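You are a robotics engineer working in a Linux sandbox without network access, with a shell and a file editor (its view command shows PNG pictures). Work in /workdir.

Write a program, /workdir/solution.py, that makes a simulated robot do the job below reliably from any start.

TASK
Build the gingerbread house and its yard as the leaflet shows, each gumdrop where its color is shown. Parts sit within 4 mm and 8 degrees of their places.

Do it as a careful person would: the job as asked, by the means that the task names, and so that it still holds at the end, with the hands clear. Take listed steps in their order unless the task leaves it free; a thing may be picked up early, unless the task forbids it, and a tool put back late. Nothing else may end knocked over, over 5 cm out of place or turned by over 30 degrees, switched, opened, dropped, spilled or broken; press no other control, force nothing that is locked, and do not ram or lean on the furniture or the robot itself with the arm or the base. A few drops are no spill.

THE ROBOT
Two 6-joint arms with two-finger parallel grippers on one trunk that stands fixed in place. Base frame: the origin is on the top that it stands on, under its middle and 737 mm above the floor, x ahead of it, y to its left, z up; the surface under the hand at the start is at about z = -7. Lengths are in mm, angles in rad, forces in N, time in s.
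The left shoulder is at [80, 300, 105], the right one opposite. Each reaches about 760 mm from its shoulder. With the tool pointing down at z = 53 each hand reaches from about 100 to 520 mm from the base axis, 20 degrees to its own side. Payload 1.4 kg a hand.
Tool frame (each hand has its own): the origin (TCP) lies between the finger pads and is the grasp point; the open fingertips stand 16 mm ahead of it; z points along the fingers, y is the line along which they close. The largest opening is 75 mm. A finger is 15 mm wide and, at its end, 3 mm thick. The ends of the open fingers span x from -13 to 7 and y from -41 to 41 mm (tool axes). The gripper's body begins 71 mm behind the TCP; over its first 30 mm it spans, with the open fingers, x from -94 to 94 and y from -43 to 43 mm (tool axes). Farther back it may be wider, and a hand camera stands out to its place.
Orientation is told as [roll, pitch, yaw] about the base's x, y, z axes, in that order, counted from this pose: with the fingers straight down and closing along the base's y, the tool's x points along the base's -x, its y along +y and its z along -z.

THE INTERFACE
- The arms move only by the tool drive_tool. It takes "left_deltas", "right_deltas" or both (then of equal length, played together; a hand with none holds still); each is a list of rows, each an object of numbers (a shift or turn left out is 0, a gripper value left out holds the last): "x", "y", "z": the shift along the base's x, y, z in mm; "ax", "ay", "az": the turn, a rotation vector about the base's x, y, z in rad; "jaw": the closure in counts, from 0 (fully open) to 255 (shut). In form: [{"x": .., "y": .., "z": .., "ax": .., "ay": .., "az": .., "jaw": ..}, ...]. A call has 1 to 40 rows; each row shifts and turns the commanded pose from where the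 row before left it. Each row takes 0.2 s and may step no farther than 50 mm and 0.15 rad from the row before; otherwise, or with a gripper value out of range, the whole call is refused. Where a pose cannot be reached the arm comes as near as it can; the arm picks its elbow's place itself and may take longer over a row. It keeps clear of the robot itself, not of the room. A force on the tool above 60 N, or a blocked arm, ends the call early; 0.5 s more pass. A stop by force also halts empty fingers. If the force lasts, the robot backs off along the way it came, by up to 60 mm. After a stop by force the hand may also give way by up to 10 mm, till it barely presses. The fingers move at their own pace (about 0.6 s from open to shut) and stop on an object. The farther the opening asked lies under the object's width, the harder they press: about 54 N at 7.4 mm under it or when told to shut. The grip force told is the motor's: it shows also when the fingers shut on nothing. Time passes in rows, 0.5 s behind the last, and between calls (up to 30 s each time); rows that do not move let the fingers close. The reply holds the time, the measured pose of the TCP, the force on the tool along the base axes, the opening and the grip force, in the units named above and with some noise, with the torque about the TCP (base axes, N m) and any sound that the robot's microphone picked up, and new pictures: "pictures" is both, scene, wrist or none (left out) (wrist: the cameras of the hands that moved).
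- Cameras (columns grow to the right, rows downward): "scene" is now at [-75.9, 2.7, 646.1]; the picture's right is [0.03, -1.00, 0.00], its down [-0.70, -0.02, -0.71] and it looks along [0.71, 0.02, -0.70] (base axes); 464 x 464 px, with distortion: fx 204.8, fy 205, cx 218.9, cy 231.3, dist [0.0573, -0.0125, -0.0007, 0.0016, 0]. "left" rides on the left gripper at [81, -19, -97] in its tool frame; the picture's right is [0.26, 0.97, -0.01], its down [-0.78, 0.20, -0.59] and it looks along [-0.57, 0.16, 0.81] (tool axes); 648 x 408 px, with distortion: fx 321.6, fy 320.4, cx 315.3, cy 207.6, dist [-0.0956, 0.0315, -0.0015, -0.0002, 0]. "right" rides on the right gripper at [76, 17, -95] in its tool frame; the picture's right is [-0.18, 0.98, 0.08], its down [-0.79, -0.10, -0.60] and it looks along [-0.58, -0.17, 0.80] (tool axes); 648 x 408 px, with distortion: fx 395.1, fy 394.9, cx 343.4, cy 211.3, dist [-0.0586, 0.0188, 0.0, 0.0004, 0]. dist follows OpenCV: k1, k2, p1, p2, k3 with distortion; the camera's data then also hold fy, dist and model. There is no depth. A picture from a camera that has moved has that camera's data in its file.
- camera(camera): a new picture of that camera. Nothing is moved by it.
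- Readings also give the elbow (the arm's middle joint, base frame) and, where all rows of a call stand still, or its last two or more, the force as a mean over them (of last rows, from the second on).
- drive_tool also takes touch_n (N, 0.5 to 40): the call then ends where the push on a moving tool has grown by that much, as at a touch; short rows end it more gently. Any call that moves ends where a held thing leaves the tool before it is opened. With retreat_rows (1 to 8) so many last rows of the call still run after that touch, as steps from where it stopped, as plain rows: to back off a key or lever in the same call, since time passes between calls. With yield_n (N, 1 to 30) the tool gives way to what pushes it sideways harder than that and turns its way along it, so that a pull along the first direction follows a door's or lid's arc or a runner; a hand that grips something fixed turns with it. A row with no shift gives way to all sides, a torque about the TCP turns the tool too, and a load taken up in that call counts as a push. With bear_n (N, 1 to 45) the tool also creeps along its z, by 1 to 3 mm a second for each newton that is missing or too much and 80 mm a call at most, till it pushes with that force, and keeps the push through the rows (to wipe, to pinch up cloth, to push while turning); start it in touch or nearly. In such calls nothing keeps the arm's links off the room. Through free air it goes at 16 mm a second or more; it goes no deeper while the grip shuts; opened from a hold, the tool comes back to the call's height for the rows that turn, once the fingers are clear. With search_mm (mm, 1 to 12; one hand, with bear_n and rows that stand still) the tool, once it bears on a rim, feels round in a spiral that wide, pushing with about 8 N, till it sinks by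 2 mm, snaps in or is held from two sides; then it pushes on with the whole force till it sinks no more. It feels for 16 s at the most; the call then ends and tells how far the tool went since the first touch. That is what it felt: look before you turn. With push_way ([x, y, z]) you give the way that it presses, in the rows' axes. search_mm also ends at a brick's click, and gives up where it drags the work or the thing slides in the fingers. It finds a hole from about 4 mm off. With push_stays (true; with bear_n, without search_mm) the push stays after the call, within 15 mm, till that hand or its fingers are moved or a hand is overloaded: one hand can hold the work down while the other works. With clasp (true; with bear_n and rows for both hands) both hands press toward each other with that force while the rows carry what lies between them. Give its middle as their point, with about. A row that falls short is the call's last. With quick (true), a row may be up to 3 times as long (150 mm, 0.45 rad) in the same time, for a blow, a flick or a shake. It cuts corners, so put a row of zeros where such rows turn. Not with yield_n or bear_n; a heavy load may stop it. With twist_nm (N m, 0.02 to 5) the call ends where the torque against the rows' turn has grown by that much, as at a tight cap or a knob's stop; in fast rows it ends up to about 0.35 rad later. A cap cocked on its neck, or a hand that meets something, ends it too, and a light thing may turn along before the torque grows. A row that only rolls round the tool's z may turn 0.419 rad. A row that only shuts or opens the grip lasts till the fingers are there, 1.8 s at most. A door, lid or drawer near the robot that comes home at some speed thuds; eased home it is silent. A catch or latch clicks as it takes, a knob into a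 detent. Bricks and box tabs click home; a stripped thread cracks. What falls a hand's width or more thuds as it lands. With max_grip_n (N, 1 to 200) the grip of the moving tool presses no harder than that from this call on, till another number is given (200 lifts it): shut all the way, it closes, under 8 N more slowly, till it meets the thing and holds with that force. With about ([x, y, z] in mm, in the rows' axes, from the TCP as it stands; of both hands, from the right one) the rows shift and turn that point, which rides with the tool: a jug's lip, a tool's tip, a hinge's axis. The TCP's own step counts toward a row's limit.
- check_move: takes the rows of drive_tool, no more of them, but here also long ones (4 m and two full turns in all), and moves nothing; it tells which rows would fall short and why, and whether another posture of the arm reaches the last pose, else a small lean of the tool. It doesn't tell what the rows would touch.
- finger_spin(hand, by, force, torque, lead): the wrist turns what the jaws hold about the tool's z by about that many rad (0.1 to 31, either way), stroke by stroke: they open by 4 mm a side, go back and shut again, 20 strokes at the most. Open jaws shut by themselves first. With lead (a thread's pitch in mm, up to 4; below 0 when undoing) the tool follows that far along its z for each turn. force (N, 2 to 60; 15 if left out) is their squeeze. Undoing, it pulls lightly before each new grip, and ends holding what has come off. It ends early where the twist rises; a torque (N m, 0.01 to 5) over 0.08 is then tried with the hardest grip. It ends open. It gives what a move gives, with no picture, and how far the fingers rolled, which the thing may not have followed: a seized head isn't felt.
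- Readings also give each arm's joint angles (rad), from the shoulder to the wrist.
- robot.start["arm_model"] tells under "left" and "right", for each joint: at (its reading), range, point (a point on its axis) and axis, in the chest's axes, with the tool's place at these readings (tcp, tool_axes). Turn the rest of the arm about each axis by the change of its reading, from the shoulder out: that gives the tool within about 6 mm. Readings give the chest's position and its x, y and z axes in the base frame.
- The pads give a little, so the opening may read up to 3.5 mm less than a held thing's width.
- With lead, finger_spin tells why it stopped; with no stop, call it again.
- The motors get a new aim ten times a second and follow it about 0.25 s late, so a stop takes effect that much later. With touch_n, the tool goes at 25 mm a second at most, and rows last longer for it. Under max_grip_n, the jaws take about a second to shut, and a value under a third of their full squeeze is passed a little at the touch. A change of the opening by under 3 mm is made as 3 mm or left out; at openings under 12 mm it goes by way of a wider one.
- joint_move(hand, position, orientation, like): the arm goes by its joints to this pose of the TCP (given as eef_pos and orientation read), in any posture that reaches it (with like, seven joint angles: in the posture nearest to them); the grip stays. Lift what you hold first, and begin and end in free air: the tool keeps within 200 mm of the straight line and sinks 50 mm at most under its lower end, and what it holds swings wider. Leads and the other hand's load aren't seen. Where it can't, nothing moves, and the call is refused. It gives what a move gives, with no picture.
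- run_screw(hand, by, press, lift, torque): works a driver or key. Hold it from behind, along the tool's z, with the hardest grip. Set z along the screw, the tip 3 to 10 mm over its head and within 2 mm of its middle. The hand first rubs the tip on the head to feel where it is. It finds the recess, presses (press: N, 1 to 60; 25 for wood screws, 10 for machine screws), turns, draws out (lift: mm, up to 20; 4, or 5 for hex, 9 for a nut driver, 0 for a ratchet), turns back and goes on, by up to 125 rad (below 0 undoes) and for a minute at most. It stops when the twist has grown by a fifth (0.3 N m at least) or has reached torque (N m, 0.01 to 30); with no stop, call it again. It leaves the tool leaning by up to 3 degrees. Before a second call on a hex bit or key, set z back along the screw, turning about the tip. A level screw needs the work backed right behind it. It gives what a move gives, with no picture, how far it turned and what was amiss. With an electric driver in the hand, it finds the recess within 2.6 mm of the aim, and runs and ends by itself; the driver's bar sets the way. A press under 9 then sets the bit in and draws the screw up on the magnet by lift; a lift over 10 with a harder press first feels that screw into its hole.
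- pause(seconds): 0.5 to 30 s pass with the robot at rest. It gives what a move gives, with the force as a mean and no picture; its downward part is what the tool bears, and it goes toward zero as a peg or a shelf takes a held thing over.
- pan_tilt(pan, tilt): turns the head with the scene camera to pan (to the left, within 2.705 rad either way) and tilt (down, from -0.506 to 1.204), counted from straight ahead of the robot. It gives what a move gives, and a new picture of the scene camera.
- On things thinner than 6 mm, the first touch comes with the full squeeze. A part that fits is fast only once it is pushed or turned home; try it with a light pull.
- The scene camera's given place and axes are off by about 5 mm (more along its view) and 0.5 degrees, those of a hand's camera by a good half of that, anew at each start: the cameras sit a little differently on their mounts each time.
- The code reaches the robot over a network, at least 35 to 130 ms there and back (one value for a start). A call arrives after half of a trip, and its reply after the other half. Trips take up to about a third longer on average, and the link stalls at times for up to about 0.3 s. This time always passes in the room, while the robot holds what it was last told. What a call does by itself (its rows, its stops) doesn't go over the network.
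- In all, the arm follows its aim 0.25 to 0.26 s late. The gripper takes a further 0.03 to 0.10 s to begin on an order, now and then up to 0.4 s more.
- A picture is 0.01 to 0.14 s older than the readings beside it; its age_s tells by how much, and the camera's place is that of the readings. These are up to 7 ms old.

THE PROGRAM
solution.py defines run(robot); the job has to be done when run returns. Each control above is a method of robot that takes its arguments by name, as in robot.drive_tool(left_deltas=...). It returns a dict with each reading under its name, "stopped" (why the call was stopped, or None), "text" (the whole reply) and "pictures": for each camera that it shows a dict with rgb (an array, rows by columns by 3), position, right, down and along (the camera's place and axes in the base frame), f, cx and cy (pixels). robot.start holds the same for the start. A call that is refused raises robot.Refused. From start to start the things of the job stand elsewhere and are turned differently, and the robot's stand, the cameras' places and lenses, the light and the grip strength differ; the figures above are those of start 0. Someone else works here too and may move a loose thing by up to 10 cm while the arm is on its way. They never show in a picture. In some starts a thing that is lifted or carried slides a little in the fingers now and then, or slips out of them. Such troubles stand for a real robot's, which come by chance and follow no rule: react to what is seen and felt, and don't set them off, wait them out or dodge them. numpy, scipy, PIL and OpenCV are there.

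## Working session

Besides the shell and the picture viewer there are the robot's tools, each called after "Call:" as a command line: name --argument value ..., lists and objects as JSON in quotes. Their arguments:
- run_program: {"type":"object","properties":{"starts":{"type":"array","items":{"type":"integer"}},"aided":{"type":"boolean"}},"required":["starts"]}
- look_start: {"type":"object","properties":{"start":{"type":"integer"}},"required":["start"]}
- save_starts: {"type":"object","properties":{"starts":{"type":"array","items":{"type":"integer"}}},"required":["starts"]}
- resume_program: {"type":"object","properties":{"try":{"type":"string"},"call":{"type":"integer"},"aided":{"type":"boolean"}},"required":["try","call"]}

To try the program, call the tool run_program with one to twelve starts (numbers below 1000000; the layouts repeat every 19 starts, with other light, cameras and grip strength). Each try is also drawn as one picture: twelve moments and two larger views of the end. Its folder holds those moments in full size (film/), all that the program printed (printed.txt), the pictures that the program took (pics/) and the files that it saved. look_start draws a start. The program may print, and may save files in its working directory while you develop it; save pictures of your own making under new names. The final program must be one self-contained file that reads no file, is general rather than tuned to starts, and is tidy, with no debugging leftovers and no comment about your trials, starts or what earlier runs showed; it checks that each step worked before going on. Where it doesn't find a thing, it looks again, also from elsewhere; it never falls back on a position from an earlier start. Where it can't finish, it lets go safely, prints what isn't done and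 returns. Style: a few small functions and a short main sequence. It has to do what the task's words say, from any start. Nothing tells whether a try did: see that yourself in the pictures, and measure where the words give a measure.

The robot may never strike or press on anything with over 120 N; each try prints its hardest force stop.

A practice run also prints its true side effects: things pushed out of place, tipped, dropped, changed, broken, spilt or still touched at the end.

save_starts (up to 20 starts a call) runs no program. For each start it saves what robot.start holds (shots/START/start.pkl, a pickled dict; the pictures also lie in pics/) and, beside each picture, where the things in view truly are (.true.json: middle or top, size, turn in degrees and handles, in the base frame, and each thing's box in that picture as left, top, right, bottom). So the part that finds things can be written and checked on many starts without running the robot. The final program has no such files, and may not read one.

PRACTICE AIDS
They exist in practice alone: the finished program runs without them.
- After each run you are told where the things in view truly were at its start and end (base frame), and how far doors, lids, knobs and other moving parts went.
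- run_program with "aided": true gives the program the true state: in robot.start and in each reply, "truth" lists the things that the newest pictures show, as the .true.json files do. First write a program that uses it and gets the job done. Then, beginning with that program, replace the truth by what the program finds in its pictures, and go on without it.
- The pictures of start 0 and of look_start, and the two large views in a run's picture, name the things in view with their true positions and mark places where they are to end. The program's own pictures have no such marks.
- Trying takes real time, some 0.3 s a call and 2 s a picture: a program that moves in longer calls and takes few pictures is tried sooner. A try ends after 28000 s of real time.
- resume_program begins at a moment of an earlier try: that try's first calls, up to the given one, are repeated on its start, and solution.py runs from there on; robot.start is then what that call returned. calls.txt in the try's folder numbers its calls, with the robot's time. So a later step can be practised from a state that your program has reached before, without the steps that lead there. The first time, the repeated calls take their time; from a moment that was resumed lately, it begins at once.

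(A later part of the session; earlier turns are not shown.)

View /workdir/tmp/a.png

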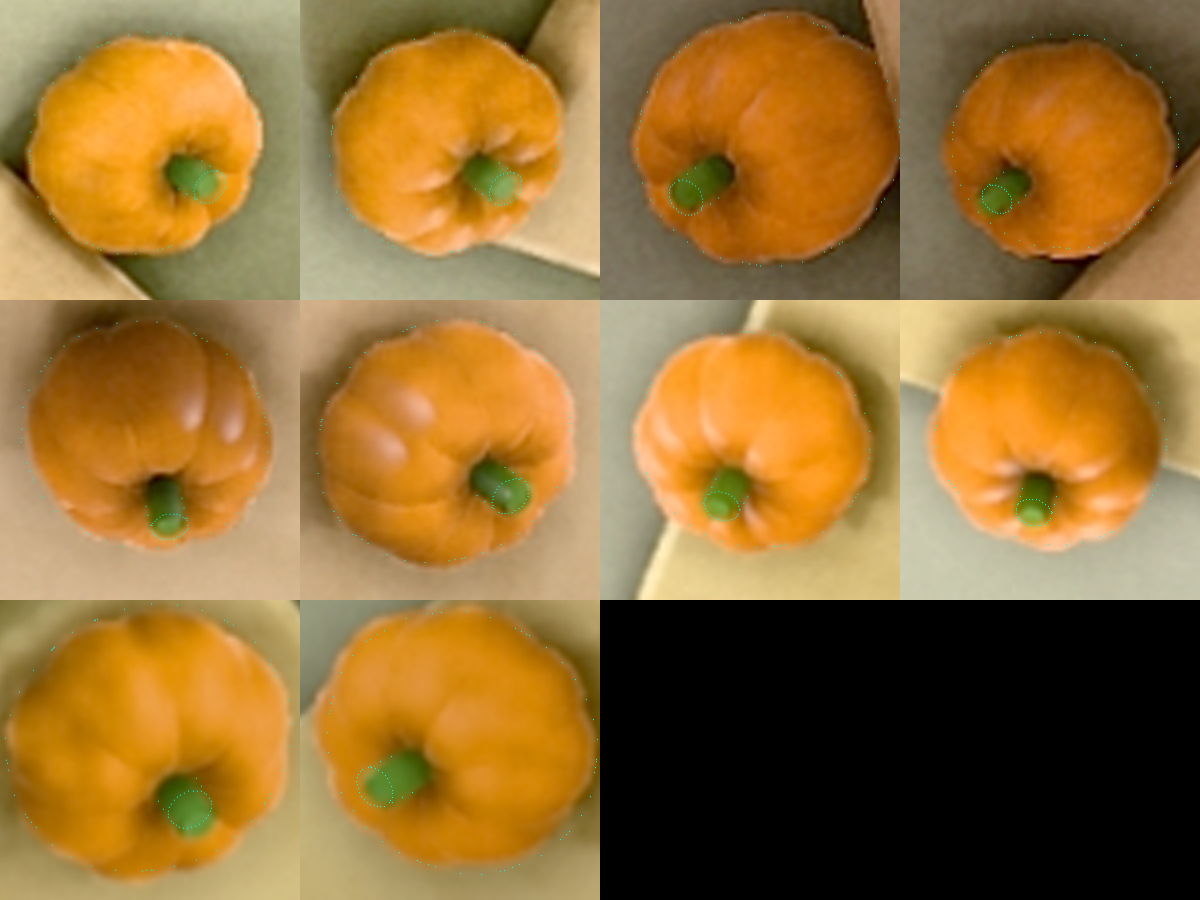

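```bash
cd /workdir && ls src && wc -l src/* && cat mk.sh && cat exp/dbg.py && cat src/00* src/10*
```

```text
00_head.py
10_geom.py
15_shape.py
20_view.py
30_cake.py
35_kit.py
40_fit.py
45_find.py
50_arm.py
60_bench.py
65_survey.py
70_plan.py
75_goals.py
80_handle.py
90_main.py
   27 src/00_head.py
  140 src/10_geom.py
  222 src/15_shape.py
  101 src/20_view.py
   85 src/30_cake.py
   62 src/35_kit.py
   85 src/40_fit.py
  122 src/45_find.py
  253 src/50_arm.py
  108 src/60_bench.py
  170 src/65_survey.py
  134 src/70_plan.py
   15 src/75_goals.py
  128 src/80_handle.py
   77 src/90_main.py
 1729 total
#!/bin/bash
cd /workdir; cat src/*.py "$@" > solution.py; python3 -c "import ast;ast.parse(open('/workdir/solution.py').read())"; cat src/*.py > dev/sol.py


import pickle as _pk, time as _time, builtins as _bi, traceback as _tb
_LOG=open('log.txt','w')
def print(*a):
    _bi.print(_t(),*a,file=_LOG,flush=True)
    if a[0].startswith(('Trying','Stopped','Not in','The house')): _bi.print(_t(),*a)
class Rec:
    def __init__(s, robot): s._r=robot; s.start=s.last=robot.start; s.Refused=robot.Refused; s.n=0; s.tr=[]
    def __getattr__(s,name):
        def f(**kw):
            s.last=r=getattr(s._r,name)(**kw); s.n+=1
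            s.tr.append((name,TAG[0],{k:v for k,v in kw.items() if 'deltas' not in k},{k:v for k,v in r.items() if k not in('pictures','truth')}))
            for l in r['text'].split('\n'):
                if 'sound' in l.lower() or 'thud' in l: print('  SOUND',l[:150])
            return r
        return f
np.set_printoptions(precision=1,suppress=True,linewidth=170)
SHOTS=[]; TAG=['cake']; BENCH=None; ROBOT=None
def _t(): return f"[{ROBOT.n}]"
def fmt(s): return '('+' '.join(f'{x:.1f}' for x in s[:3])+' | '+' '.join(f'{x:.1f}' for x in np.degrees(s[3:]))+')'
def _tilt(f): return np.degrees(np.arccos(np.clip(f[2,2],-1,1)))
def _wrap(name,tag=None,after=None):
    f=globals()[name]
    def g(*a,**k):
        old=TAG[0]
        if tag: TAG[0]=tag(*a) if callable(tag) else tag
        try: r=f(*a,**k)
        finally: TAG[0]=old
        if after: after(r,*a)
        return r
    globals()[name]=g
def _meth(cls,name,after):
    f=getattr(cls,name)
    def g(*a,**k):
        r=f(*a,**k); after(r,*a); return r
    setattr(cls,name,g)
_wrap('find_parts','survey',lambda r,b,*a:print('FOUND',len(b.parts),'pictures',len(SHOTS),b.parts[-1].shape.name,b.parts[-1].middle))
_wrap('read_leaflet','leaflet',lambda r,b:print('leaflet',r))
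_wrap('inspect',lambda b,p,*a:'inspect '+p.shape.name)
_wrap('refind',None,lambda r,p,*a:print('INSPECT',p.shape.name,r.middle,'moved %.1f tilt %.0f q%.2f m%.2f'%(norm(r.middle-p.middle),_tilt(r.pose),r.fit.quality,r.match)))
_wrap('review','check'); _wrap('take',lambda b,p,*a:'take '+p.shape.name); _wrap('put',lambda b,a,*r:'put '+a.held.shape.name)
_wrap('plan_move',None,lambda l,b,p,g:print('  PLAN',l.arm.side,'cost %.1f'%l.cost,'to',l.end[:3,3],'hold',l.hold[:3,3],'tilts %.0f %.0f'%(180-_tilt(p.pose@l.hold),180-_tilt(l.end@l.hold))))
def _sits(r,p,g):
    o=inv(g)@p.pose; d=p.middle-carry(g,p.shape.middle)[0]
    if norm(d)<30: print('  SITS',p.shape.name,r,d,'tilt %.1f yaw %.1f'%(_tilt(o),np.degrees(np.arctan(o[1,0]/o[0,0]))))
_wrap('sits',None,_sits)
def _b(r,s,*a):
    global BENCH
    BENCH=s
_meth(Bench,'__init__',_b)
def _p(v,arm):
    r=ROBOT.last; o=BENCH.other(arm)
    SHOTS.append(dict(tag=TAG[0],call=ROBOT.n,side=arm.side,picture=r['pictures'][arm.side],pose=v.pose,opening=arm.opening,truth=r.get('truth'),joints=v.joints,ojoints=o.true_joints,oopen=o.opening,parts=[(p.shape.name,p.pose) for p in BENCH.parts]))
    v.index=len(SHOTS)-1
_meth(Arm,'picture',_p)
_meth(Arm,'send',lambda ok,arm,*a: ok or print('  STOP',arm.side,arm.reply['stopped'],[l[:230] for l in arm.reply['text'].split('\n') if not l.startswith(('left_','right_','chest','head','time','truth')) and 'joints allow' not in l]))
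_sq=Arm.squeeze
def _s(arm,w,f):
    n=ROBOT.n; r=_sq(arm,w,f); print('   grip',r,'w%.1f'%(w/arm.per_mm),*['%.1f/%.1f'%(t[3][arm.side+'_opening'],t[3][arm.side+'_grip_force']) for t in ROBOT.tr[n::2]]); return r
Arm.squeeze=_s
FITS=[]; QUIET=[0]
def _show(t,s,frame,word):
    print('  ',word,len(s.views),fmt(step_between(frame,t.pose)),f'q{t.fit.quality:.2f} m{t.match:.2f}')
    for v in s.views: SHOTS[v.index].update(pose=v.pose,found=(t.shape.name,t.pose))
def _j(t,s,frame,*a):
    if QUIET[0]: FITS.append((t,s))
    elif TAG[0].startswith(('take','put','check')): _show(t,s,frame,'judge')
_meth(Search,'judge',_j)
_mg=measure_grip
def measure_grip(b,arm,*a):
    QUIET[0]=1; FITS.clear(); p=arm.held; before=p.pose
    try: return _mg(b,arm,*a)
    finally:
        QUIET[0]=0; _show(*max(FITS,key=lambda f:f[0].merit+(f[0].pose is p.pose)),before,'held')
_lower=lower
def lower(arm,end,*a):
    f=arm.follow; out=[]
    def g(p,**k):
        r=f(p,**k); out.append(('W' if len(p)>=8 else '')+'%.1f,%.1f,%.1f'%tuple(step_between(end,arm.held.pose)[:3])+'/%.0f'%arm.reply[arm.side+'_wrist_force'][2]); return r
    arm.follow=g
    try: return _lower(arm,end,*a)
    finally: del arm.follow; print('   lower',*out)
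_run=run
def run(robot):
    global ROBOT
    ROBOT=Rec(robot)
    try: globals().get('main',_run)(ROBOT)
    except Exception: print('CRASH',_tb.format_exc()); _bi.print('CRASH')
    finally:
        print('END pictures',len(SHOTS),'cpu',round(_time.process_time()),'time',ROBOT.tr[-1][3].get('time'))
        _pk.dump((SHOTS,robot.start,[(a.shared,a.own,a.sightings) for a in BENCH.arms],[(a.cast,a.backdrop) for a in BENCH.arms],[(p.shape.name,p.pose) for p in BENCH.parts],ROBOT.tr),open('shots.pkl','wb'))
"""Build the gingerbread house and its yard with two arms and their hand cameras.

Everything is reckoned in the cake board's frame (mm): the origin is the middle of the icing,
x points away from the robot, y to the left and z up. The icing beads serve as the target on
which the arms are calibrated. Parts are found and measured by fitting their shapes to pictures.
"""
import itertools
from contextlib import contextmanager, suppress
from functools import cached_property
from types import SimpleNamespace

import cv2
import numpy as np
from numpy.linalg import inv, norm
from scipy.linalg import block_diag
from scipy.spatial import KDTree
from scipy.spatial.distance import cdist
from scipy.spatial.transform import Rotation

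X, Y, Z = np.eye(3)
RANDOM = np.random.default_rng(0)


class Trouble(Exception):
    """A step did not work; the message tells why."""


# ---------------------------------------------------------------- geometry

def pose(shift=(0, 0, 0), turn=(0, 0, 0)):
    """4x4 poses from shifts and rotation vectors; leading axes are broadcast."""
    shift, turn = np.broadcast_arrays(np.array(shift, float), np.array(turn, float))
    out = np.tile(np.eye(4), shift.shape[:-1] + (1, 1))
    out[..., :3, :3] = Rotation.from_rotvec(turn.reshape(-1, 3).copy()).as_matrix().reshape(turn.shape + (3,))
    out[..., :3, 3] = shift
    return out


def turned(axis, angle):
    """Poses turned about a unit axis by each of the angles."""
    cross, angle = np.pad(np.cross(np.eye(3), axis), (0, 1)), np.asarray(angle)[..., None, None]
    return np.eye(4) + np.sin(angle) * cross + (1 - np.cos(angle)) * (cross @ cross)


def sized(frames, factor):
    """The same poses with their shifts multiplied by a factor."""
    frames = np.array(frames)
    frames[..., :3, 3] *= factor
    return frames


def twist(frame):
    """Shift and rotation vector of poses, as six numbers each."""
    turn = Rotation.from_matrix(frame[..., :3, :3].reshape(-1, 3, 3)).as_rotvec()
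    return np.concatenate([frame[..., :3, 3], turn.reshape(frame.shape[:-2] + (3,))], -1)


def step_between(start, end):
    """Shift and turn from one pose to another, in the axes that both are given in."""
    step = twist(end @ inv(start))
    step[..., :3] = end[..., :3, 3] - start[..., :3, 3]
    return step


def stepped(start, step):
    end = pose(turn=step[..., 3:]) @ start
    end[..., :3, 3] = start[..., :3, 3] + step[..., :3]
    return end


def carry(frame, points):
    """Points given in a frame (or in each of many), told in the frame's parent."""
    return np.atleast_2d(points) @ np.swapaxes(frame[..., :3, :3], -1, -2).copy() + frame[..., None, :3, 3]


def unit(vectors):
    return vectors / (norm(vectors, axis=-1, keepdims=True) + 1e-12)


def grid(*axes):
    """All combinations of the given values, one to a row."""
    return np.stack(np.meshgrid(*axes, indexing="ij"), -1).reshape(-1, len(axes)).astype(float)


def sample(image, pixels):
    """The image's values at pixel positions of any array shape."""
    count = pixels.size // 2
    padded = np.zeros((count // 1024 + 1, 1024, 2), np.float32)
    padded.reshape(-1, 2)[:count].reshape(pixels.shape)[:] = pixels
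    values = cv2.remap(image, padded, None, cv2.INTER_LINEAR, borderMode=cv2.BORDER_REPLICATE)
    return values.reshape((-1,) + image.shape[2:])[:count].reshape(pixels.shape[:-1] + image.shape[2:])


def solve(slopes, wanted, weights, sigma):
    """Weighted least squares with a prior of zero +- sigma; gives the answer and its information."""
    information = slopes.T @ (slopes * weights[:, None])
    prior = np.diag(np.asarray(sigma, float) ** -2)
    return np.linalg.solve(information + prior, slopes.T @ (weights * wanted)), information


def cheapest(costs, surcharge):
    """Index and value of the least cost plus surcharge; the surcharge is reckoned only where it can matter."""
    order, best, least = np.argsort(costs), None, np.inf
    for chunk in np.array_split(order, len(order) // 48 + 1):
        chunk = chunk[costs[chunk] < least]
        if not len(chunk):
            break
        totals = costs[chunk] + surcharge(chunk)
        if totals.min() < least:
            best, least = chunk[totals.argmin()], totals.min()
    return best, least


def barred(condition):
    return np.where(condition, np.inf, 0.0)


# ---------------------------------------------------------------- arm kinematics

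AXES = np.array([Z, Y, Y, Y, X, Z])
LINKS = np.array([[20, 0, 0], [0, 0, 264], [245, 0, 60], [0, 0, -74], [0, 0, 0], [-44, 0, -166.3]])
LINK_POSES = pose(LINKS)
JOINT_RANGE = np.array([[-1.7, -1.535, -1.535, -3.1, -1.535, -2.059], [1.7, 2.059, 1.483, -0.035, 1.535, 2.059]])
FINGERS_DOWN = pose(turn=np.pi * Y)
HAND_MASS_CENTRE = np.array([[-43.0, 0, -131]])
SAG_PER_LEVER = np.array([0, 2.4e-5, 4e-6, 5.2e-5, 1.8e-5, 0])
WRIST_PLAY = np.array([0, 0, 0, 0.0026, 0.0033, 0])
SHOULDER_PLAY = 0.0021
FRICTION_LAG = np.array([0.0018 + SHOULDER_PLAY, 0.0035, 0.0022, 0.0016, 0.0023, 0.0022])


def link_frames(joints):
    """The six joint frames and the tool frame, seen from the shoulder."""
    frame, frames = np.eye(4), []
    for i in range(6):
        frames.append(frame @ turned(AXES[i], joints[..., i]))
        frame = frames[-1] @ LINK_POSES[i]
    return np.stack(frames + [frame @ FINGERS_DOWN], -3)


def joint_angles(tool):
    """Joint angles for tool poses seen from the shoulder, and the margin to the arm's limits."""
    hand = tool @ FINGERS_DOWN @ pose(-LINKS[5])
    x, y, z = np.moveaxis(hand[..., :3, 3], -1, 0)
    swing = np.arctan2(y, x)
    wrist = turned(Z, -swing) @ hand
    pitch = np.arctan2(wrist[..., 0, 2], wrist[..., 2, 2])
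    side, roll = -np.arcsin(np.clip(wrist[..., 1, 2], -1, 1)), np.arctan2(wrist[..., 1, 0], wrist[..., 1, 1])
    out, up = np.hypot(x, y) - LINKS[0, 0] - LINKS[3, 2] * np.sin(pitch), z - LINKS[3, 2] * np.cos(pitch)
    upper, fore = norm(LINKS[1]), norm(LINKS[2])
    stretch = (out ** 2 + up ** 2 - upper ** 2 - fore ** 2) / (2 * upper * fore)
    fold = np.arccos(np.clip(stretch, -1, 1))
    lift = np.arctan2(out, up) - np.arctan2(fore * np.sin(fold), upper + fore * np.cos(fold))
    elbow = fold - np.arctan2(LINKS[2, 0], LINKS[2, 2])
    joints = np.stack([swing, lift, elbow, pitch - lift - elbow, side, roll], -1)
    margin = np.minimum(joints - JOINT_RANGE[0], JOINT_RANGE[1] - joints).min(-1)
    return joints, np.minimum(margin, 0.98 - stretch)


def sag(joints):
    """How far the hand's weight turns each joint beyond its reading."""
    frames = link_frames(joints)
    arms = carry(frames[..., 6, :, :], HAND_MASS_CENTRE) - frames[..., :6, :3, 3]
    levers = (np.cross(arms, -Z) * np.einsum("...ijk,ik->...ij", frames[..., :6, :3, :3], AXES)).sum(-1)
    return SAG_PER_LEVER * levers + WRIST_PLAY * np.tanh(levers / 7.5)
```

```bash
cd /workdir && cat src/15* src/20* src/30* src/35*
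```

```text
# ---------------------------------------------------------------- shapes

GINGER, PIPING, WHITE, RED, YELLOW, GREEN, PURPLE, ORANGE, CHOCOLATE, WAFER = range(10)
PIXELS_PER_MM = 4


def walk(ring, spacing):
    """Evenly spread points on a counterclockwise ring, with outward normals and the lengths they stand for."""
    found = []
    for start, end in zip(ring, np.roll(ring, -1, 0)):
        length = norm(end - start)
        count = int(length / spacing) + 1
        points = start + np.outer(np.arange(0.5, count) / count, end - start)
        found.append(np.c_[points, np.tile([*unit(end - start)[::-1] * (1, -1), length / count], (count, 1))])
    found = np.vstack(found)
    return found[:, :2], found[:, 2:4], found[:, 4]


def table(*columns):
    """Rows of numbers from columns that are arrays, or constants for all rows."""
    count = len(columns[0])
    return np.hstack([np.broadcast_to(column, (count, np.shape(np.atleast_1d(column))[-1])) for column in columns])


class Solid:
    """A body made from flat rings.

    Rows of skin: point, normal, area, colour.
    Rows of edges: point, the normals on both sides, tangent, and the colour inside."""

    def __init__(self, rings, frame):
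        self.rings, self.frame = [np.array(ring, float) for ring in rings], frame
        self.corner = self.rings[0].min(0) - 70
        self.canvas = np.zeros(np.int32((np.ptp(self.rings[0], axis=0) + 140) * PIXELS_PER_MM)[::-1], np.uint8)
        inside = cv2.fillPoly(self.canvas.copy(), [self.fixed_point(ring) for ring in self.rings], 1, shift=4)
        self.field = (cv2.distanceTransform(1 - inside, cv2.DIST_L2, 5) + inside
                      - cv2.distanceTransform(inside, cv2.DIST_L2, 5)) / PIXELS_PER_MM

    def on_canvas(self, flat):
        return (np.asarray(flat) - self.corner) * PIXELS_PER_MM

    def fixed_point(self, flat):
        return np.int32(np.round(self.on_canvas(flat) * 16))

    def placed(self, rows, vectors):
        """Rows that begin with a point and so many vectors, told in the shape's frame."""
        rows = np.vstack(rows)
        rows[:, :3 + 3 * vectors] = (rows[:, :3 + 3 * vectors].reshape(-1, 3) @ self.frame[:3, :3].T).reshape(len(rows), -1)
        rows[:, :3] += self.frame[:3, 3]
        return rows


class Slab(Solid):
    """An outline with holes, extruded along its frame's z; marks are painted on the faces named by sides."""

    def __init__(self, rings, thickness, colour, frame, marks=(), sides=(1, -1), spacing=2.0):
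        super().__init__(rings, frame)
        self.half, paint = thickness / 2, self.canvas + colour
        for shade, ring in marks:
            cv2.fillPoly(paint, [self.fixed_point(ring)], shade, shift=4)
        spots = grid(*map(np.arange, self.rings[0].min(0) + 0.7, self.rings[0].max(0), [spacing] * 2))
        spots = spots[sample(self.field, self.on_canvas(spots)) < -0.4]
        shades = paint[tuple(np.int32(self.on_canvas(spots).round()).T[::-1])][:, None]
        skin = [table(spots, side * self.half, side * Z, spacing ** 2, shades if side in sides else colour) for side in (1, -1)]
        edges = [self.piping(paint == PIPING, side) for side in sides if marks]
        for ring in self.rings:
            points, normals, lengths = walk(ring, spacing)
            turns = walk(ring, np.inf)[1]
            for side in (1, -1):
                edges.append(table(points, side * self.half, side * Z, normals, 0, normals[:, ::-1] * (-1, 1), 0, colour))
                edges.append(table(ring, side * self.half / 3, turns, 0, np.roll(turns, 1, 0), 0, Z, colour))
                skin.append(table(points, side * self.half / 2, normals, 0, lengths[:, None] * self.half, colour))
        self.skin, self.edges = self.placed(skin, 1), self.placed(edges, 3)

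    def piping(self, white, side):
        """Edges of the white icing on one face; their second normal points away from the white."""
        white = np.uint8(white)
        columns, rows = np.vstack(cv2.findContours(white, cv2.RETR_LIST, cv2.CHAIN_APPROX_NONE)[0])[::11, 0].T
        away = -unit(np.dstack(np.gradient(cv2.GaussianBlur(np.float32(white), (0, 0), 2)))[rows, columns, ::-1])
        points = np.c_[columns, rows] / PIXELS_PER_MM + self.corner + away * 0.5 / PIXELS_PER_MM
        return table(points, side * (self.half + 0.1), side * Z, away * 1e-3, side, away[:, ::-1] * (-1, 1), 0, PIPING)

    def distance(self, points):
        across, along = sample(self.field, self.on_canvas(points[..., :2])), abs(points[..., 2]) - self.half
        return np.hypot(across.clip(0), along.clip(0)) + np.maximum(across, along).clip(max=0)


class Spun(Solid):
    """A profile of radii and heights, spun round its frame's z."""

    def __init__(self, profile, colour, frame=np.eye(4)):
        super().__init__([mirrored(profile)], frame)
        points, normals, lengths = walk(self.rings[0], 2.0)
        turns, step = walk(self.rings[0], np.inf)[1], np.pi / 16
        skin, edges = [], []
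        for angle in np.arange(0, np.pi, step):
            left, here, right = ([[np.cos(a), np.sin(a), 0], Z] for a in (angle - step / 2, angle, angle + step / 2))
            areas = (lengths * abs(points[:, 0]) * step)[:, None]
            skin.append(table(points @ here, normals @ here, areas, colour))
            edges.append(table(points @ here, normals @ left, normals @ right, normals[:, ::-1] * (-1, 1) @ here, colour))
            edges.append(table(self.rings[0] @ here, turns @ here, np.roll(turns, 1, 0) @ here, np.cross(*here), colour))
        self.skin, self.edges = self.placed(skin, 1), self.placed(edges, 3)

    def distance(self, points):
        return sample(self.field, self.on_canvas(np.stack([norm(points[..., :2], axis=-1), points[..., 2]], -1)))


class Shape:
    """Solids that are joined into one thing. Its skin is shuffled, with points near edges rather first."""

    def __init__(self, *solids):
        self.solids = solids
        skin, edges = np.vstack([solid.skin for solid in solids]), np.vstack([solid.edges for solid in solids])
        self.low, self.high = edges[:, :3].min(0), edges[:, :3].max(0)
        self.middle = (self.low + self.high) / 2
        skin = skin[self.distance(skin[:, :3] + 0.8 * skin[:, 3:6]) > 0.2]
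        self.skin = skin[np.argsort(RANDOM.random(len(skin)) * (3 + KDTree(edges[:, :3]).query(skin[:, :3])[0]))]
        self.edges = edges[self.distance(edges[:, :3] + unit(edges[:, 3:6] + edges[:, 6:9])) > 0.2]

    def distance(self, points):
        return np.min([solid.distance(carry(inv(solid.frame), points)) for solid in self.solids], 0)

    def beyond(self, points):
        """How far points lie outside the shape's box, at least."""
        return np.maximum.reduce([abs(points[..., i] - self.middle[i]) - (self.high[i] - self.middle[i]) for i in range(3)])

    def hides(self, points, eye):
        """Whether the shape lies between each point and the eye."""
        ways = unit(eye - points) + 1e-9
        crossings = (np.array([self.low, self.high])[:, None] - points) / ways
        enter = crossings.min(0).max(1).clip(0.5)
        leave = np.minimum(crossings.max(0).min(1), norm(eye - points, axis=1))
        hit = enter < leave
        if hit.any():
            depths = np.linspace(enter[hit], leave[hit], 18)[1:-1, :, None]
            hit[hit] = self.distance(points[hit] + depths * ways[hit]).min(0) < -0.3
        return hit

    def contour(self, eye):
        """The edges that show from the eye: points, tangents, outward vectors (zero on creases) and colours."""
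        points, first, second, tangents, colours = np.split(self.edges, [3, 6, 9, 12], 1)
        ways = unit(eye - points)
        facing, bend = np.array([(first * ways).sum(1), (second * ways).sum(1)]), (first * second).sum(1)
        rim = facing.prod(0) < 0
        crease, mark = (facing.min(0) > 0.12) & (bend < 0.6), (facing.min(0) > 0.3) & (bend > 0.99999) & (first != second).any(1)
        keep = rim | crease | mark
        outward = rim[:, None] * (first + second) + mark[:, None] * unit(second - first)
        return points[keep], tangents[keep], outward[keep], np.int32(colours[keep, 0])


class Thing:
    """A shape at a pose."""

    def __init__(self, shape, frame=np.eye(4)):
        self.shape, self.pose, self.fit = shape, frame, None

    @property
    def middle(self):
        return carry(self.pose, self.shape.middle)[0]

    def hides(self, points, eye):
        return self.shape.hides(carry(inv(self.pose), points), carry(inv(self.pose), eye))


def clearance(things, centres, radii, enough=25.0):
    """The least gap between each set of balls and the things, told up to a gap that is enough."""
    sets = centres.reshape((-1,) + centres.shape[-2:])
    radii, gaps = np.broadcast_to(radii, sets.shape[1]), np.full(len(sets), float(enough))
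    middles = sets.mean(0)
    reaches = norm(sets - middles, axis=2).max(0) + radii + enough
    for thing in things:
        balls = np.flatnonzero(thing.shape.beyond(carry(inv(thing.pose), middles)) < reaches)
        local = carry(inv(thing.pose), sets[:, balls].reshape(-1, 3)).reshape(len(sets), -1, 3)
        rows, columns = np.nonzero(thing.shape.beyond(local) < radii[balls] + gaps[:, None].clip(0))
        if len(rows):
            np.minimum.at(gaps, rows, thing.shape.distance(local[rows, columns]) - radii[balls[columns]])
    return gaps.reshape(centres.shape[:-2])


def mirrored(half):
    """A ring from its right half, given from the bottom up."""
    return np.r_[half, np.multiply(half, (-1, 1))[::-1]]


def rectangle(x, y, half_x, half_y):
    return mirrored([(half_x, -half_y), (half_x, half_y)]) + (x, y)


def circle(x, y, radius):
    """A clockwise ring, as a hole needs it."""
    angles = np.arange(16) * np.pi / 8
    return np.c_[x + radius * np.sin(angles), y + radius * np.cos(angles)]


def stroke(start, end, width):
    across = unit(np.subtract(end, start))[::-1] * (width / 2, -width / 2)
    return np.array([start + across, end + across, end - across, start - across])


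class Block(Shape):
    """A plain box between two corners that only has to be kept clear of."""

    def __init__(self, low, high):
        self.low, self.high = np.array(low, float), np.array(high, float)
        self.middle = (self.low + self.high) / 2

    def distance(self, points):
        beyond = abs(points - self.middle) - (self.high - self.middle)
        return norm(beyond.clip(0), axis=-1) + beyond.max(-1).clip(max=0)


class Balls(Block):
    """A cluster of balls that has to be kept clear of."""

    def __init__(self, centres, radii):
        super().__init__((centres - radii[:, None]).min(0), (centres + radii[:, None]).max(0))
        self.centres, self.radii = centres, radii

    def distance(self, points):
        return (cdist(points.reshape(-1, 3), self.centres) - self.radii).min(1).reshape(points.shape[:-1])


# ---------------------------------------------------------------- pictures

# The usual tone of each colour, and how far it spreads.
PALETTE = {GINGER: ((0.61, 4.0, 4.35), (0.12, 0.32, 0.6)), WHITE: ((0.4, 2.9, 6.3), (2.3, 0.35, 0.55)),
           RED: ((0.1, 4.8, 4.35), (0.17, 0.45, 0.5)), YELLOW: ((1.36, 4.9, 4.5), (0.08, 0.38, 0.55)),
           GREEN: ((2.2, 4.6, 3.85), (0.26, 0.5, 0.65)), PURPLE: ((-0.87, 4.15, 4.2), (0.25, 0.45, 0.65)),
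           ORANGE: ((0.64, 5.05, 5.0), (0.11, 0.37, 0.75)), CHOCOLATE: ((0.64, 3.65, 4.0), (0.14, 0.28, 0.3)),
           WAFER: ((1.02, 4.5, 4.15), (0.07, 0.2, 0.6))}


def ramp(values, zero, one):
    return ((values - zero) / (one - zero)).clip(0, 1)


def tones_of(log):
    """Hue and the logarithms of chroma and brightness, from the logarithms of red, green and blue."""
    red, green, blue = np.moveaxis(np.exp(log), -1, 0)
    chroma = (red - green + 1j * (green - blue)) * np.complex64(np.exp(-1j))
    return np.stack([np.angle(chroma) + 1, np.log(abs(chroma) + 8), np.log(np.maximum.reduce([red, green, blue]))], -1)


def likeness(tones, usual, spread):
    return np.exp(5 - (tones - np.float32(usual)) ** 2 @ (0.5 / np.float32(spread) ** 2))


class View:
    """A picture, freed of its lens's distortion, with its camera's pose, which may be off by so many pixels of slack."""

    def __init__(self, picture):
        axes = Rotation.from_matrix(np.transpose([picture["right"], picture["down"], picture["along"]]))
        self.pose = self.reading = pose(picture["position"], axes.as_rotvec())
        self.lens = np.array([[picture["f"], 0, picture["cx"]], [0, picture.get("fy", picture["f"]), picture["cy"]], Z])
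        size, distortion = picture["rgb"].shape[1::-1], np.array(picture.get("dist", np.zeros(5)), float)
        source = cv2.initUndistortRectifyMap(self.lens, distortion, None, self.lens, size, cv2.CV_32FC2)[0]
        self.rgb = cv2.remap(picture["rgb"], source, None, cv2.INTER_CUBIC, borderMode=cv2.BORDER_REPLICATE)
        self.log = np.log(cv2.GaussianBlur(np.float32(self.rgb), (0, 0), 0.7) + 10)
        self.free = np.pad(np.float32(((source > 0) & (source < size)).all(2))[3:-3, 3:-3], 3)
        self.cast, self.backdrop, self.slack = np.zeros(3), None, 1.8

    @cached_property
    def colours(self):
        """For each colour of the kit, how well each pixel matches it, from 0 to 1."""
        tones, (wood, top) = tones_of(self.log - np.float32(self.cast)), self.backdrop
        bare = 1 + likeness(tones, wood, (0.04, 0.11, 0.2)) + likeness(tones, top, (0.4, 0.12, 0.4))
        tones[..., 0] -= 0.4 * (wood[0] - 1)
        found = {colour: 1 - bare / (bare + likeness(tones, *tone)) for colour, tone in PALETTE.items()}
        iced = cv2.morphologyEx(np.maximum(found[GINGER], found[GREEN]), cv2.MORPH_CLOSE, np.ones((7, 7)))
        return {**found, GINGER: np.maximum(found[GINGER], 0.9 * iced * (1 - found[GREEN])),
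                PIPING: np.maximum(iced, 0.5 * found[WHITE]),
                WHITE: found[WHITE] * (1 - 0.6 * cv2.blur(found[WHITE], (121, 121)))}

    @cached_property
    def over_table(self):
        rays = grid(*map(np.arange, self.free.shape), [1])[:, [1, 0, 2]] @ inv(self.lens).T @ self.pose[:3, :3].T
        met = self.eye + rays * ((self.eye[2] - TABLE_Z) / (-rays[:, 2:]).clip(1e-3))
        leaflet = (met[:, 0] > 205) & (abs(met[:, 1]) < 230)
        return np.float32((abs(met[:, :2]) < (300, 600)).all(1) & ~leaflet).reshape(self.free.shape)

    @property
    def eye(self):
        return self.pose[:3, 3]

    def pixels(self, points, frame=np.eye(4)):
        """Where points that are given in a frame (or in each of many) show."""
        matrix = (self.lens @ (inv(self.pose) @ frame)[..., :3, :]).astype(points.dtype)
        seen = matrix[..., :3] @ np.swapaxes(points, -1, -2) + matrix[..., 3:]
        return np.swapaxes(seen[..., :2, :] / np.maximum(seen[..., 2:, :], 1e-3), -1, -2)

    def slopes(self, points, pivot):
        """How the points' pixels move with each of the six small motions of the pivot frame."""
        steps = np.diag([1e-2] * 3 + [1e-4] * 3)
        moved = self.pixels(points, pivot @ pose(steps[:, :3], steps[:, 3:]) @ inv(pivot))
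        return np.moveaxis(moved - self.pixels(points), 0, -1) / steps.diagonal()

    def cover(self, corners):
        """Mark the picture as hidden behind a convex body."""
        corners = corners[(corners - self.eye) @ self.pose[:3, 2] > 8]
        if len(corners):
            outline = cv2.convexHull(np.int32(self.pixels(corners).round()))
            cv2.fillConvexPoly(self.free, outline, 0)
            cv2.polylines(self.free, [outline], True, 0, 7)

    def unexplained(self, things):
        """The mask of the pixels that look at the work area and show neither a hand nor one of the things."""
        mask = self.free * self.over_table
        for thing in things:
            depth = (thing.middle - self.eye) @ self.pose[:3, 2]
            columns, rows = np.int32(self.pixels(thing.shape.skin[:, :3], thing.pose).clip(0, np.subtract(mask.shape[::-1], 1))).T
            dots, size = np.zeros(mask.shape, np.uint8), int(2 * self.lens[0, 0] / max(depth, 60)) * 2 + 1
            dots[rows, columns] = self.free[rows, columns]
            mask[cv2.dilate(dots, np.ones((size, size))) > 0] = 0
        return mask

    def shows(self, points, things=()):
        """Whether each point is in the picture, and hidden neither by a hand nor by one of the things."""
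        shown = sample(self.free, self.pixels(points)) > 0.99
        for thing in things:
            shown[shown] = ~thing.hides(points[shown], self.eye)
        return shown


# ---------------------------------------------------------------- the cake board

ICING_HALF = (105.8, 125.0)
GABLE_X = (69.3, -11.65)
HOUSE_X = 28.83
TREE_AT, FENCE_AT, PUMPKIN_AT = (28.83, 100.2), (-88.7, 78.95), (-43.45, -78.9)
GUMDROPS_AT = grid((-48.25, -84.85), (19.25, -19.25))


def groove(x, y, half, count, stop):
    """Beads (x, y, z, radius, half height) of two rows with a stop at each end."""
    spots = np.r_[grid((-6.35, 6.35), np.linspace(-half, half, count)), grid((-2.9, 2.9), (-stop, stop))]
    return np.c_[spots + (x, y), np.tile((3.66, 3.0, 3.97), (len(spots), 1))]


def ring(x, y, radius, count):
    angles = np.arange(count) * 2 * np.pi / count
    return np.c_[x + radius * np.sin(angles), y - radius * np.cos(angles), np.tile((2.3, 2.6, 2.7), (count, 1))]


def bead_heights(beads, points, eye):
    """At what share of its height a bead is met on the way from each point to the eye; 0 if none is."""
    radii = beads[:, [3, 3, 4]]
    start, way = (points[:, None] - beads[:, :3]) / radii, unit((eye - points)[:, None] / radii)
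    along = -(start * way).sum(-1)
    inside = 0.98 - (start * start).sum(-1) + along * along
    heights = (along + np.sqrt(abs(inside))) * way[..., 2] * radii[:, 2] / (beads[:, 2] + beads[:, 4])
    return np.where(inside > 0, heights, 0).max(1).clip(0)


BEADS = ([groove(x, 0, 25.95, 12, 67.4) for x in GABLE_X] + [ring(*PUMPKIN_AT, 12.9, 17)]
         + [ring(x, y, 11.5, 15) for x, y in GUMDROPS_AT]
         + [groove(TREE_AT[0], side * TREE_AT[1], 6.9, 4, 14.35) for side in (1, -1)]
         + [groove(FENCE_AT[0], side * FENCE_AT[1], 21.2, 10, 35.65) for side in (1, -1)])


def bead_patches(eye):
    """For each group of beads: points on the icing, and how bright each looks from the eye."""
    for beads in BEADS:
        low, high = beads.min(0) - 12, beads.max(0) + 12
        points = grid(np.arange(low[0], high[0], 2), np.arange(low[1], high[1], 2), [0])
        gaps = norm(points[:, None, :2] - beads[:, :2], axis=2)
        points, gaps = points[gaps.min(1) < 12], gaps[gaps.min(1) < 12]
        shade = 1 - 0.7 * np.tanh(0.5 * np.exp(-gaps ** 2 / 50).sum(1))
        heights = bead_heights(beads, points, eye)
        yield points, np.where(heights > 0, 0.25 + 0.7 * heights ** 2, shade)


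def cake_contour(eye):
    """Points and tangents of the beads' outlines and of the icing's far edges."""
    found = []
    angles = np.arange(10)[:, None] * np.pi / 5
    for beads in BEADS:
        radii = beads[:, None, [3, 3, 4]]
        way = unit((eye - beads[:, None, :3]) / radii)
        across = unit(np.cross(way, (0.3, 0.1, 0)))
        rim = across * np.cos(angles) + np.cross(way, across) * np.sin(angles)
        edge = np.concatenate([beads[:, None, :3] + rim * radii, np.cross(way, rim) * radii], 2).reshape(-1, 6)
        found.append(edge[(edge[:, 2] > 0.7) & (bead_heights(beads, edge[:, :3], eye) == 0)])
    corners = np.pad(rectangle(0, 0, *ICING_HALF), ((0, 0), (0, 1)))
    for start, end in zip(corners, np.roll(corners, -1, 0)):
        if np.cross(end - start, eye - start)[2] > 0:
            found.append(table(np.linspace(start, end, 62)[1:-1], end - start))
    found = np.vstack(found)
    return found[:, :3], unit(found[:, 3:])


def find_cake(view):
    """The cake board's rough pose in the base frame: a rectangle that is bluer than the wood round it."""
    blueness = view.log[..., 2] - view.log[..., 0]
    spots = grid(np.arange(-300, 301, 2), np.arange(-360, 361, 2), [0])
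    best = (0, None)
    for yaw in np.radians(np.arange(-20, 21)):
        frame = pose((320, 0, 13), yaw * Z)
        top = sample(blueness, view.pixels(spots, frame)).reshape(301, 361)
        rises = [cv2.blur((np.roll(top, -2, axis) - np.roll(top, 2, axis)).clip(-0.3, 0.3), size)
                 for axis, size in enumerate([(121, 1), (1, 101)])]
        for scale in np.arange(0.94, 1.07, 0.015):
            halves = np.int32((np.add(ICING_HALF, 5) * scale / 2).round())
            score = sum(np.roll(rises[i], halves[i], i) - np.roll(rises[i], -halves[i], i) for i in (0, 1))
            if score.max() > best[0]:
                best = (score.max(), frame @ pose(spots[score.argmax()]))
    return best[1]


# ---------------------------------------------------------------- the kit

WOOD_Z, TABLE_Z = -8.0, -20.0
ROBOT_BODY = [((-200, -60, -20), (0, 60, 800)), ((35, 258, -20), (118, 342, 140)), ((35, -342, -20), (118, -258, 140)),
              ((20, 195, -20), (100, 405, 20)), ((20, -405, -20), (100, -195, 20))]
ROOM_WALLS = [((-700, 540, -20), (900, 700, 900)), ((350, -900, -20), (800, 700, 900))]
FIXTURES = [((-600, -900, -200), (600, 900, -20)), ((-125, -424, -50), (193, 424, -8)), ((-110.7, -130, -50), (110.7, 130, 0))]
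RACKS = ([((x + side - 3, near, -20), (x + side + 3, far, 4)) for x, side in grid((-64, 4.5, 71.5, 138.5), (-6.5, 6.5))
          for near, far in ((203, 261), (346, 385))]
         + [((x - 25, y - 4, -20), (x + 25, y + 4, 0.5)) for x, y in grid((-63, 22), (-193, -261))]
         + [((96, y - 4, -20), (125, y + 4, 0.5)) for y in (-203, -251)] + [((111, -346, -20), (131, -326, 4))])
STOCK = [((-150, 125, -20), (200, 480, 100)), ((-200, -520, -20), (220, 0, 35))]
LEAFLET = pose((203, 0, TABLE_Z), 0.61 * Y)


class Kind(Shape):
    """The shape of a part, with the stances in which it rests on a level top."""

    def __init__(self, name, tilts, *solids):
        super().__init__(*solids)
        self.name = name
        turns = turned(Y, np.radians(tilts)) @ pose(-self.middle)
        self.stances = pose(-carry(turns, self.edges[:, :3]).min(1) * Z) @ turns


def plate(name, half_outline, marks):
    """An upright piece of gingerbread that faces along x."""
    return Kind(name, (0, 90), Slab([mirrored(half_outline)], 6, GINGER, np.eye(4)[:, [1, 2, 0, 3]], marks))


def window(x, y, half_x, half_y):
    panes = [rectangle(x + i * (half_x - 0.65), y + j * (half_y - 0.65), half_x / 2 - 1.1, half_y / 2 - 1.1)
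             for i, j in grid((0.5, -0.5), (0.5, -0.5))]
    return [(PIPING, rectangle(x, y, half_x, half_y))] + [(WAFER, pane) for pane in panes]


GABLE = plate("gable", [(63.7, 0), (63.7, 59.5), (57.6, 64.4), (52.6, 58), (43.7, 66), (42.6, 64), (42.6, 31.8), (35.1, 31.8),
               (35.1, 71.2), (33.5, 75.8), (10.3, 96.1), (2.6, 96.1), (2.6, 104.5), (1.6, 106.7)],
              [(PIPING, rectangle(0, 27.9, 13.8, 20.1)), (RED, rectangle(0, 27.9, 12.1, 18.4)), *window(0, 68.55, 9, 8.75)]
              + [(PIPING, stroke((side * 12.1, 9.5), (-side * 12.1, 46.3), 1.1)) for side in (1, -1)]
              + [(PIPING, circle(side * (9.1 + 5.4 * i), 90.8 - 4.83 * i, 1.8)) for side in (1, -1) for i in range(5)])
WALL = plate("wall", [(35.5, 0), (36.7, 5), (36.7, 32), (44.3, 32), (44.3, 5), (45.5, 0), (57.8, 0), (57.8, 63.6)],
             window(16.95, 31.4, 10.05, 11.8) + window(-16.95, 31.4, 10.05, 11.8))
FENCE = plate("fence", [(31.8, 0), (31.8, 25), (27.3, 30.8), (22.65, 25), (22.65, 19.3), (18.3, 19.3), (18.3, 25), (13.65, 30.8),
               (9, 25), (9, 19.3), (4.65, 19.3), (4.65, 25), (0.1, 30.8)],
              [(PIPING, rectangle(13.65 * i, 15.5, 1.2, 11.3)) for i in range(-2, 3)] + [(PIPING, rectangle(0, 13.8, 30.4, 0.9))])
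TREE = plate("tree", [(10.6, 0), (10.6, 13.6), (21.2, 13.6), (11.3, 32.6), (16.3, 32.6), (7.5, 49.6), (11.2, 49.6), (0.1, 69)],
             [(GREEN, mirrored([(18.5, 14.6), (9, 32.6), (14, 33), (5.2, 49.6), (8.9, 50), (0, 65)]))]
             + [(PIPING, circle(x, y, 2.3)) for x, y in mirrored([(8.5, 20.2), (0, 24.4), (4.2, 38.3), (0, 54)])])
LATTICE = [(PIPING, stroke((x - 7.24, y - side * 6.25), (x + 7.24, y + side * 6.25), 1.3))
           for x, y, side in grid(np.arange(-3.5, 4) * 14.48, np.arange(-1.5, 2) * 12.5, (1, -1))]
ROOF = Kind("roof", [0], Slab([rectangle(0, 0, 59.4, 26.9)], 6, GINGER, pose(3 * Z), LATTICE, sides=[1]),
             Spun([(9.8, 5), (9.8, 18.3)], WHITE), Spun([(10.5, 10.5), (10.5, 13.8)], RED))
RIDGE = Kind("ridge", [0], Slab([rectangle(0, 0, 57.8, 10.5)] + [circle(x, 0, 4.3) for x in (-40.5, 0, 40.5)], 8.7, CHOCOLATE, pose(4.35 * Z)))
CHIMNEY = Kind("chimney", (0, 88, 180), Spun([(2.8, 0), (3.65, 2), (3.65, 11.2), (9.35, 11.2), (9.35, 39)], WAFER), Spun([(10.3, 38), (10.3, 41.3)], WHITE))
PUMPKIN = Kind("pumpkin", [0], Spun([(7, 0), (11.5, 3), (13.5, 7), (13.9, 10), (13.4, 14), (11, 18), (6, 20.5)], ORANGE),
                Spun([(2, 19), (2, 25.5)], GREEN))
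GUMDROPS = {colour: Kind(name + " gumdrop", (0, 92), Spun([(8.2, 0), (8, 7), (7.5, 11), (6, 15.5), (3, 18)], colour))
            for colour, name in {RED: "red", YELLOW: "yellow", GREEN: "green", PURPLE: "purple"}.items()}
KIT = [ROOF, ROOF, GABLE, GABLE, WALL, WALL, RIDGE, TREE, TREE, FENCE, FENCE, PUMPKIN, *GUMDROPS.values(), CHIMNEY]
```

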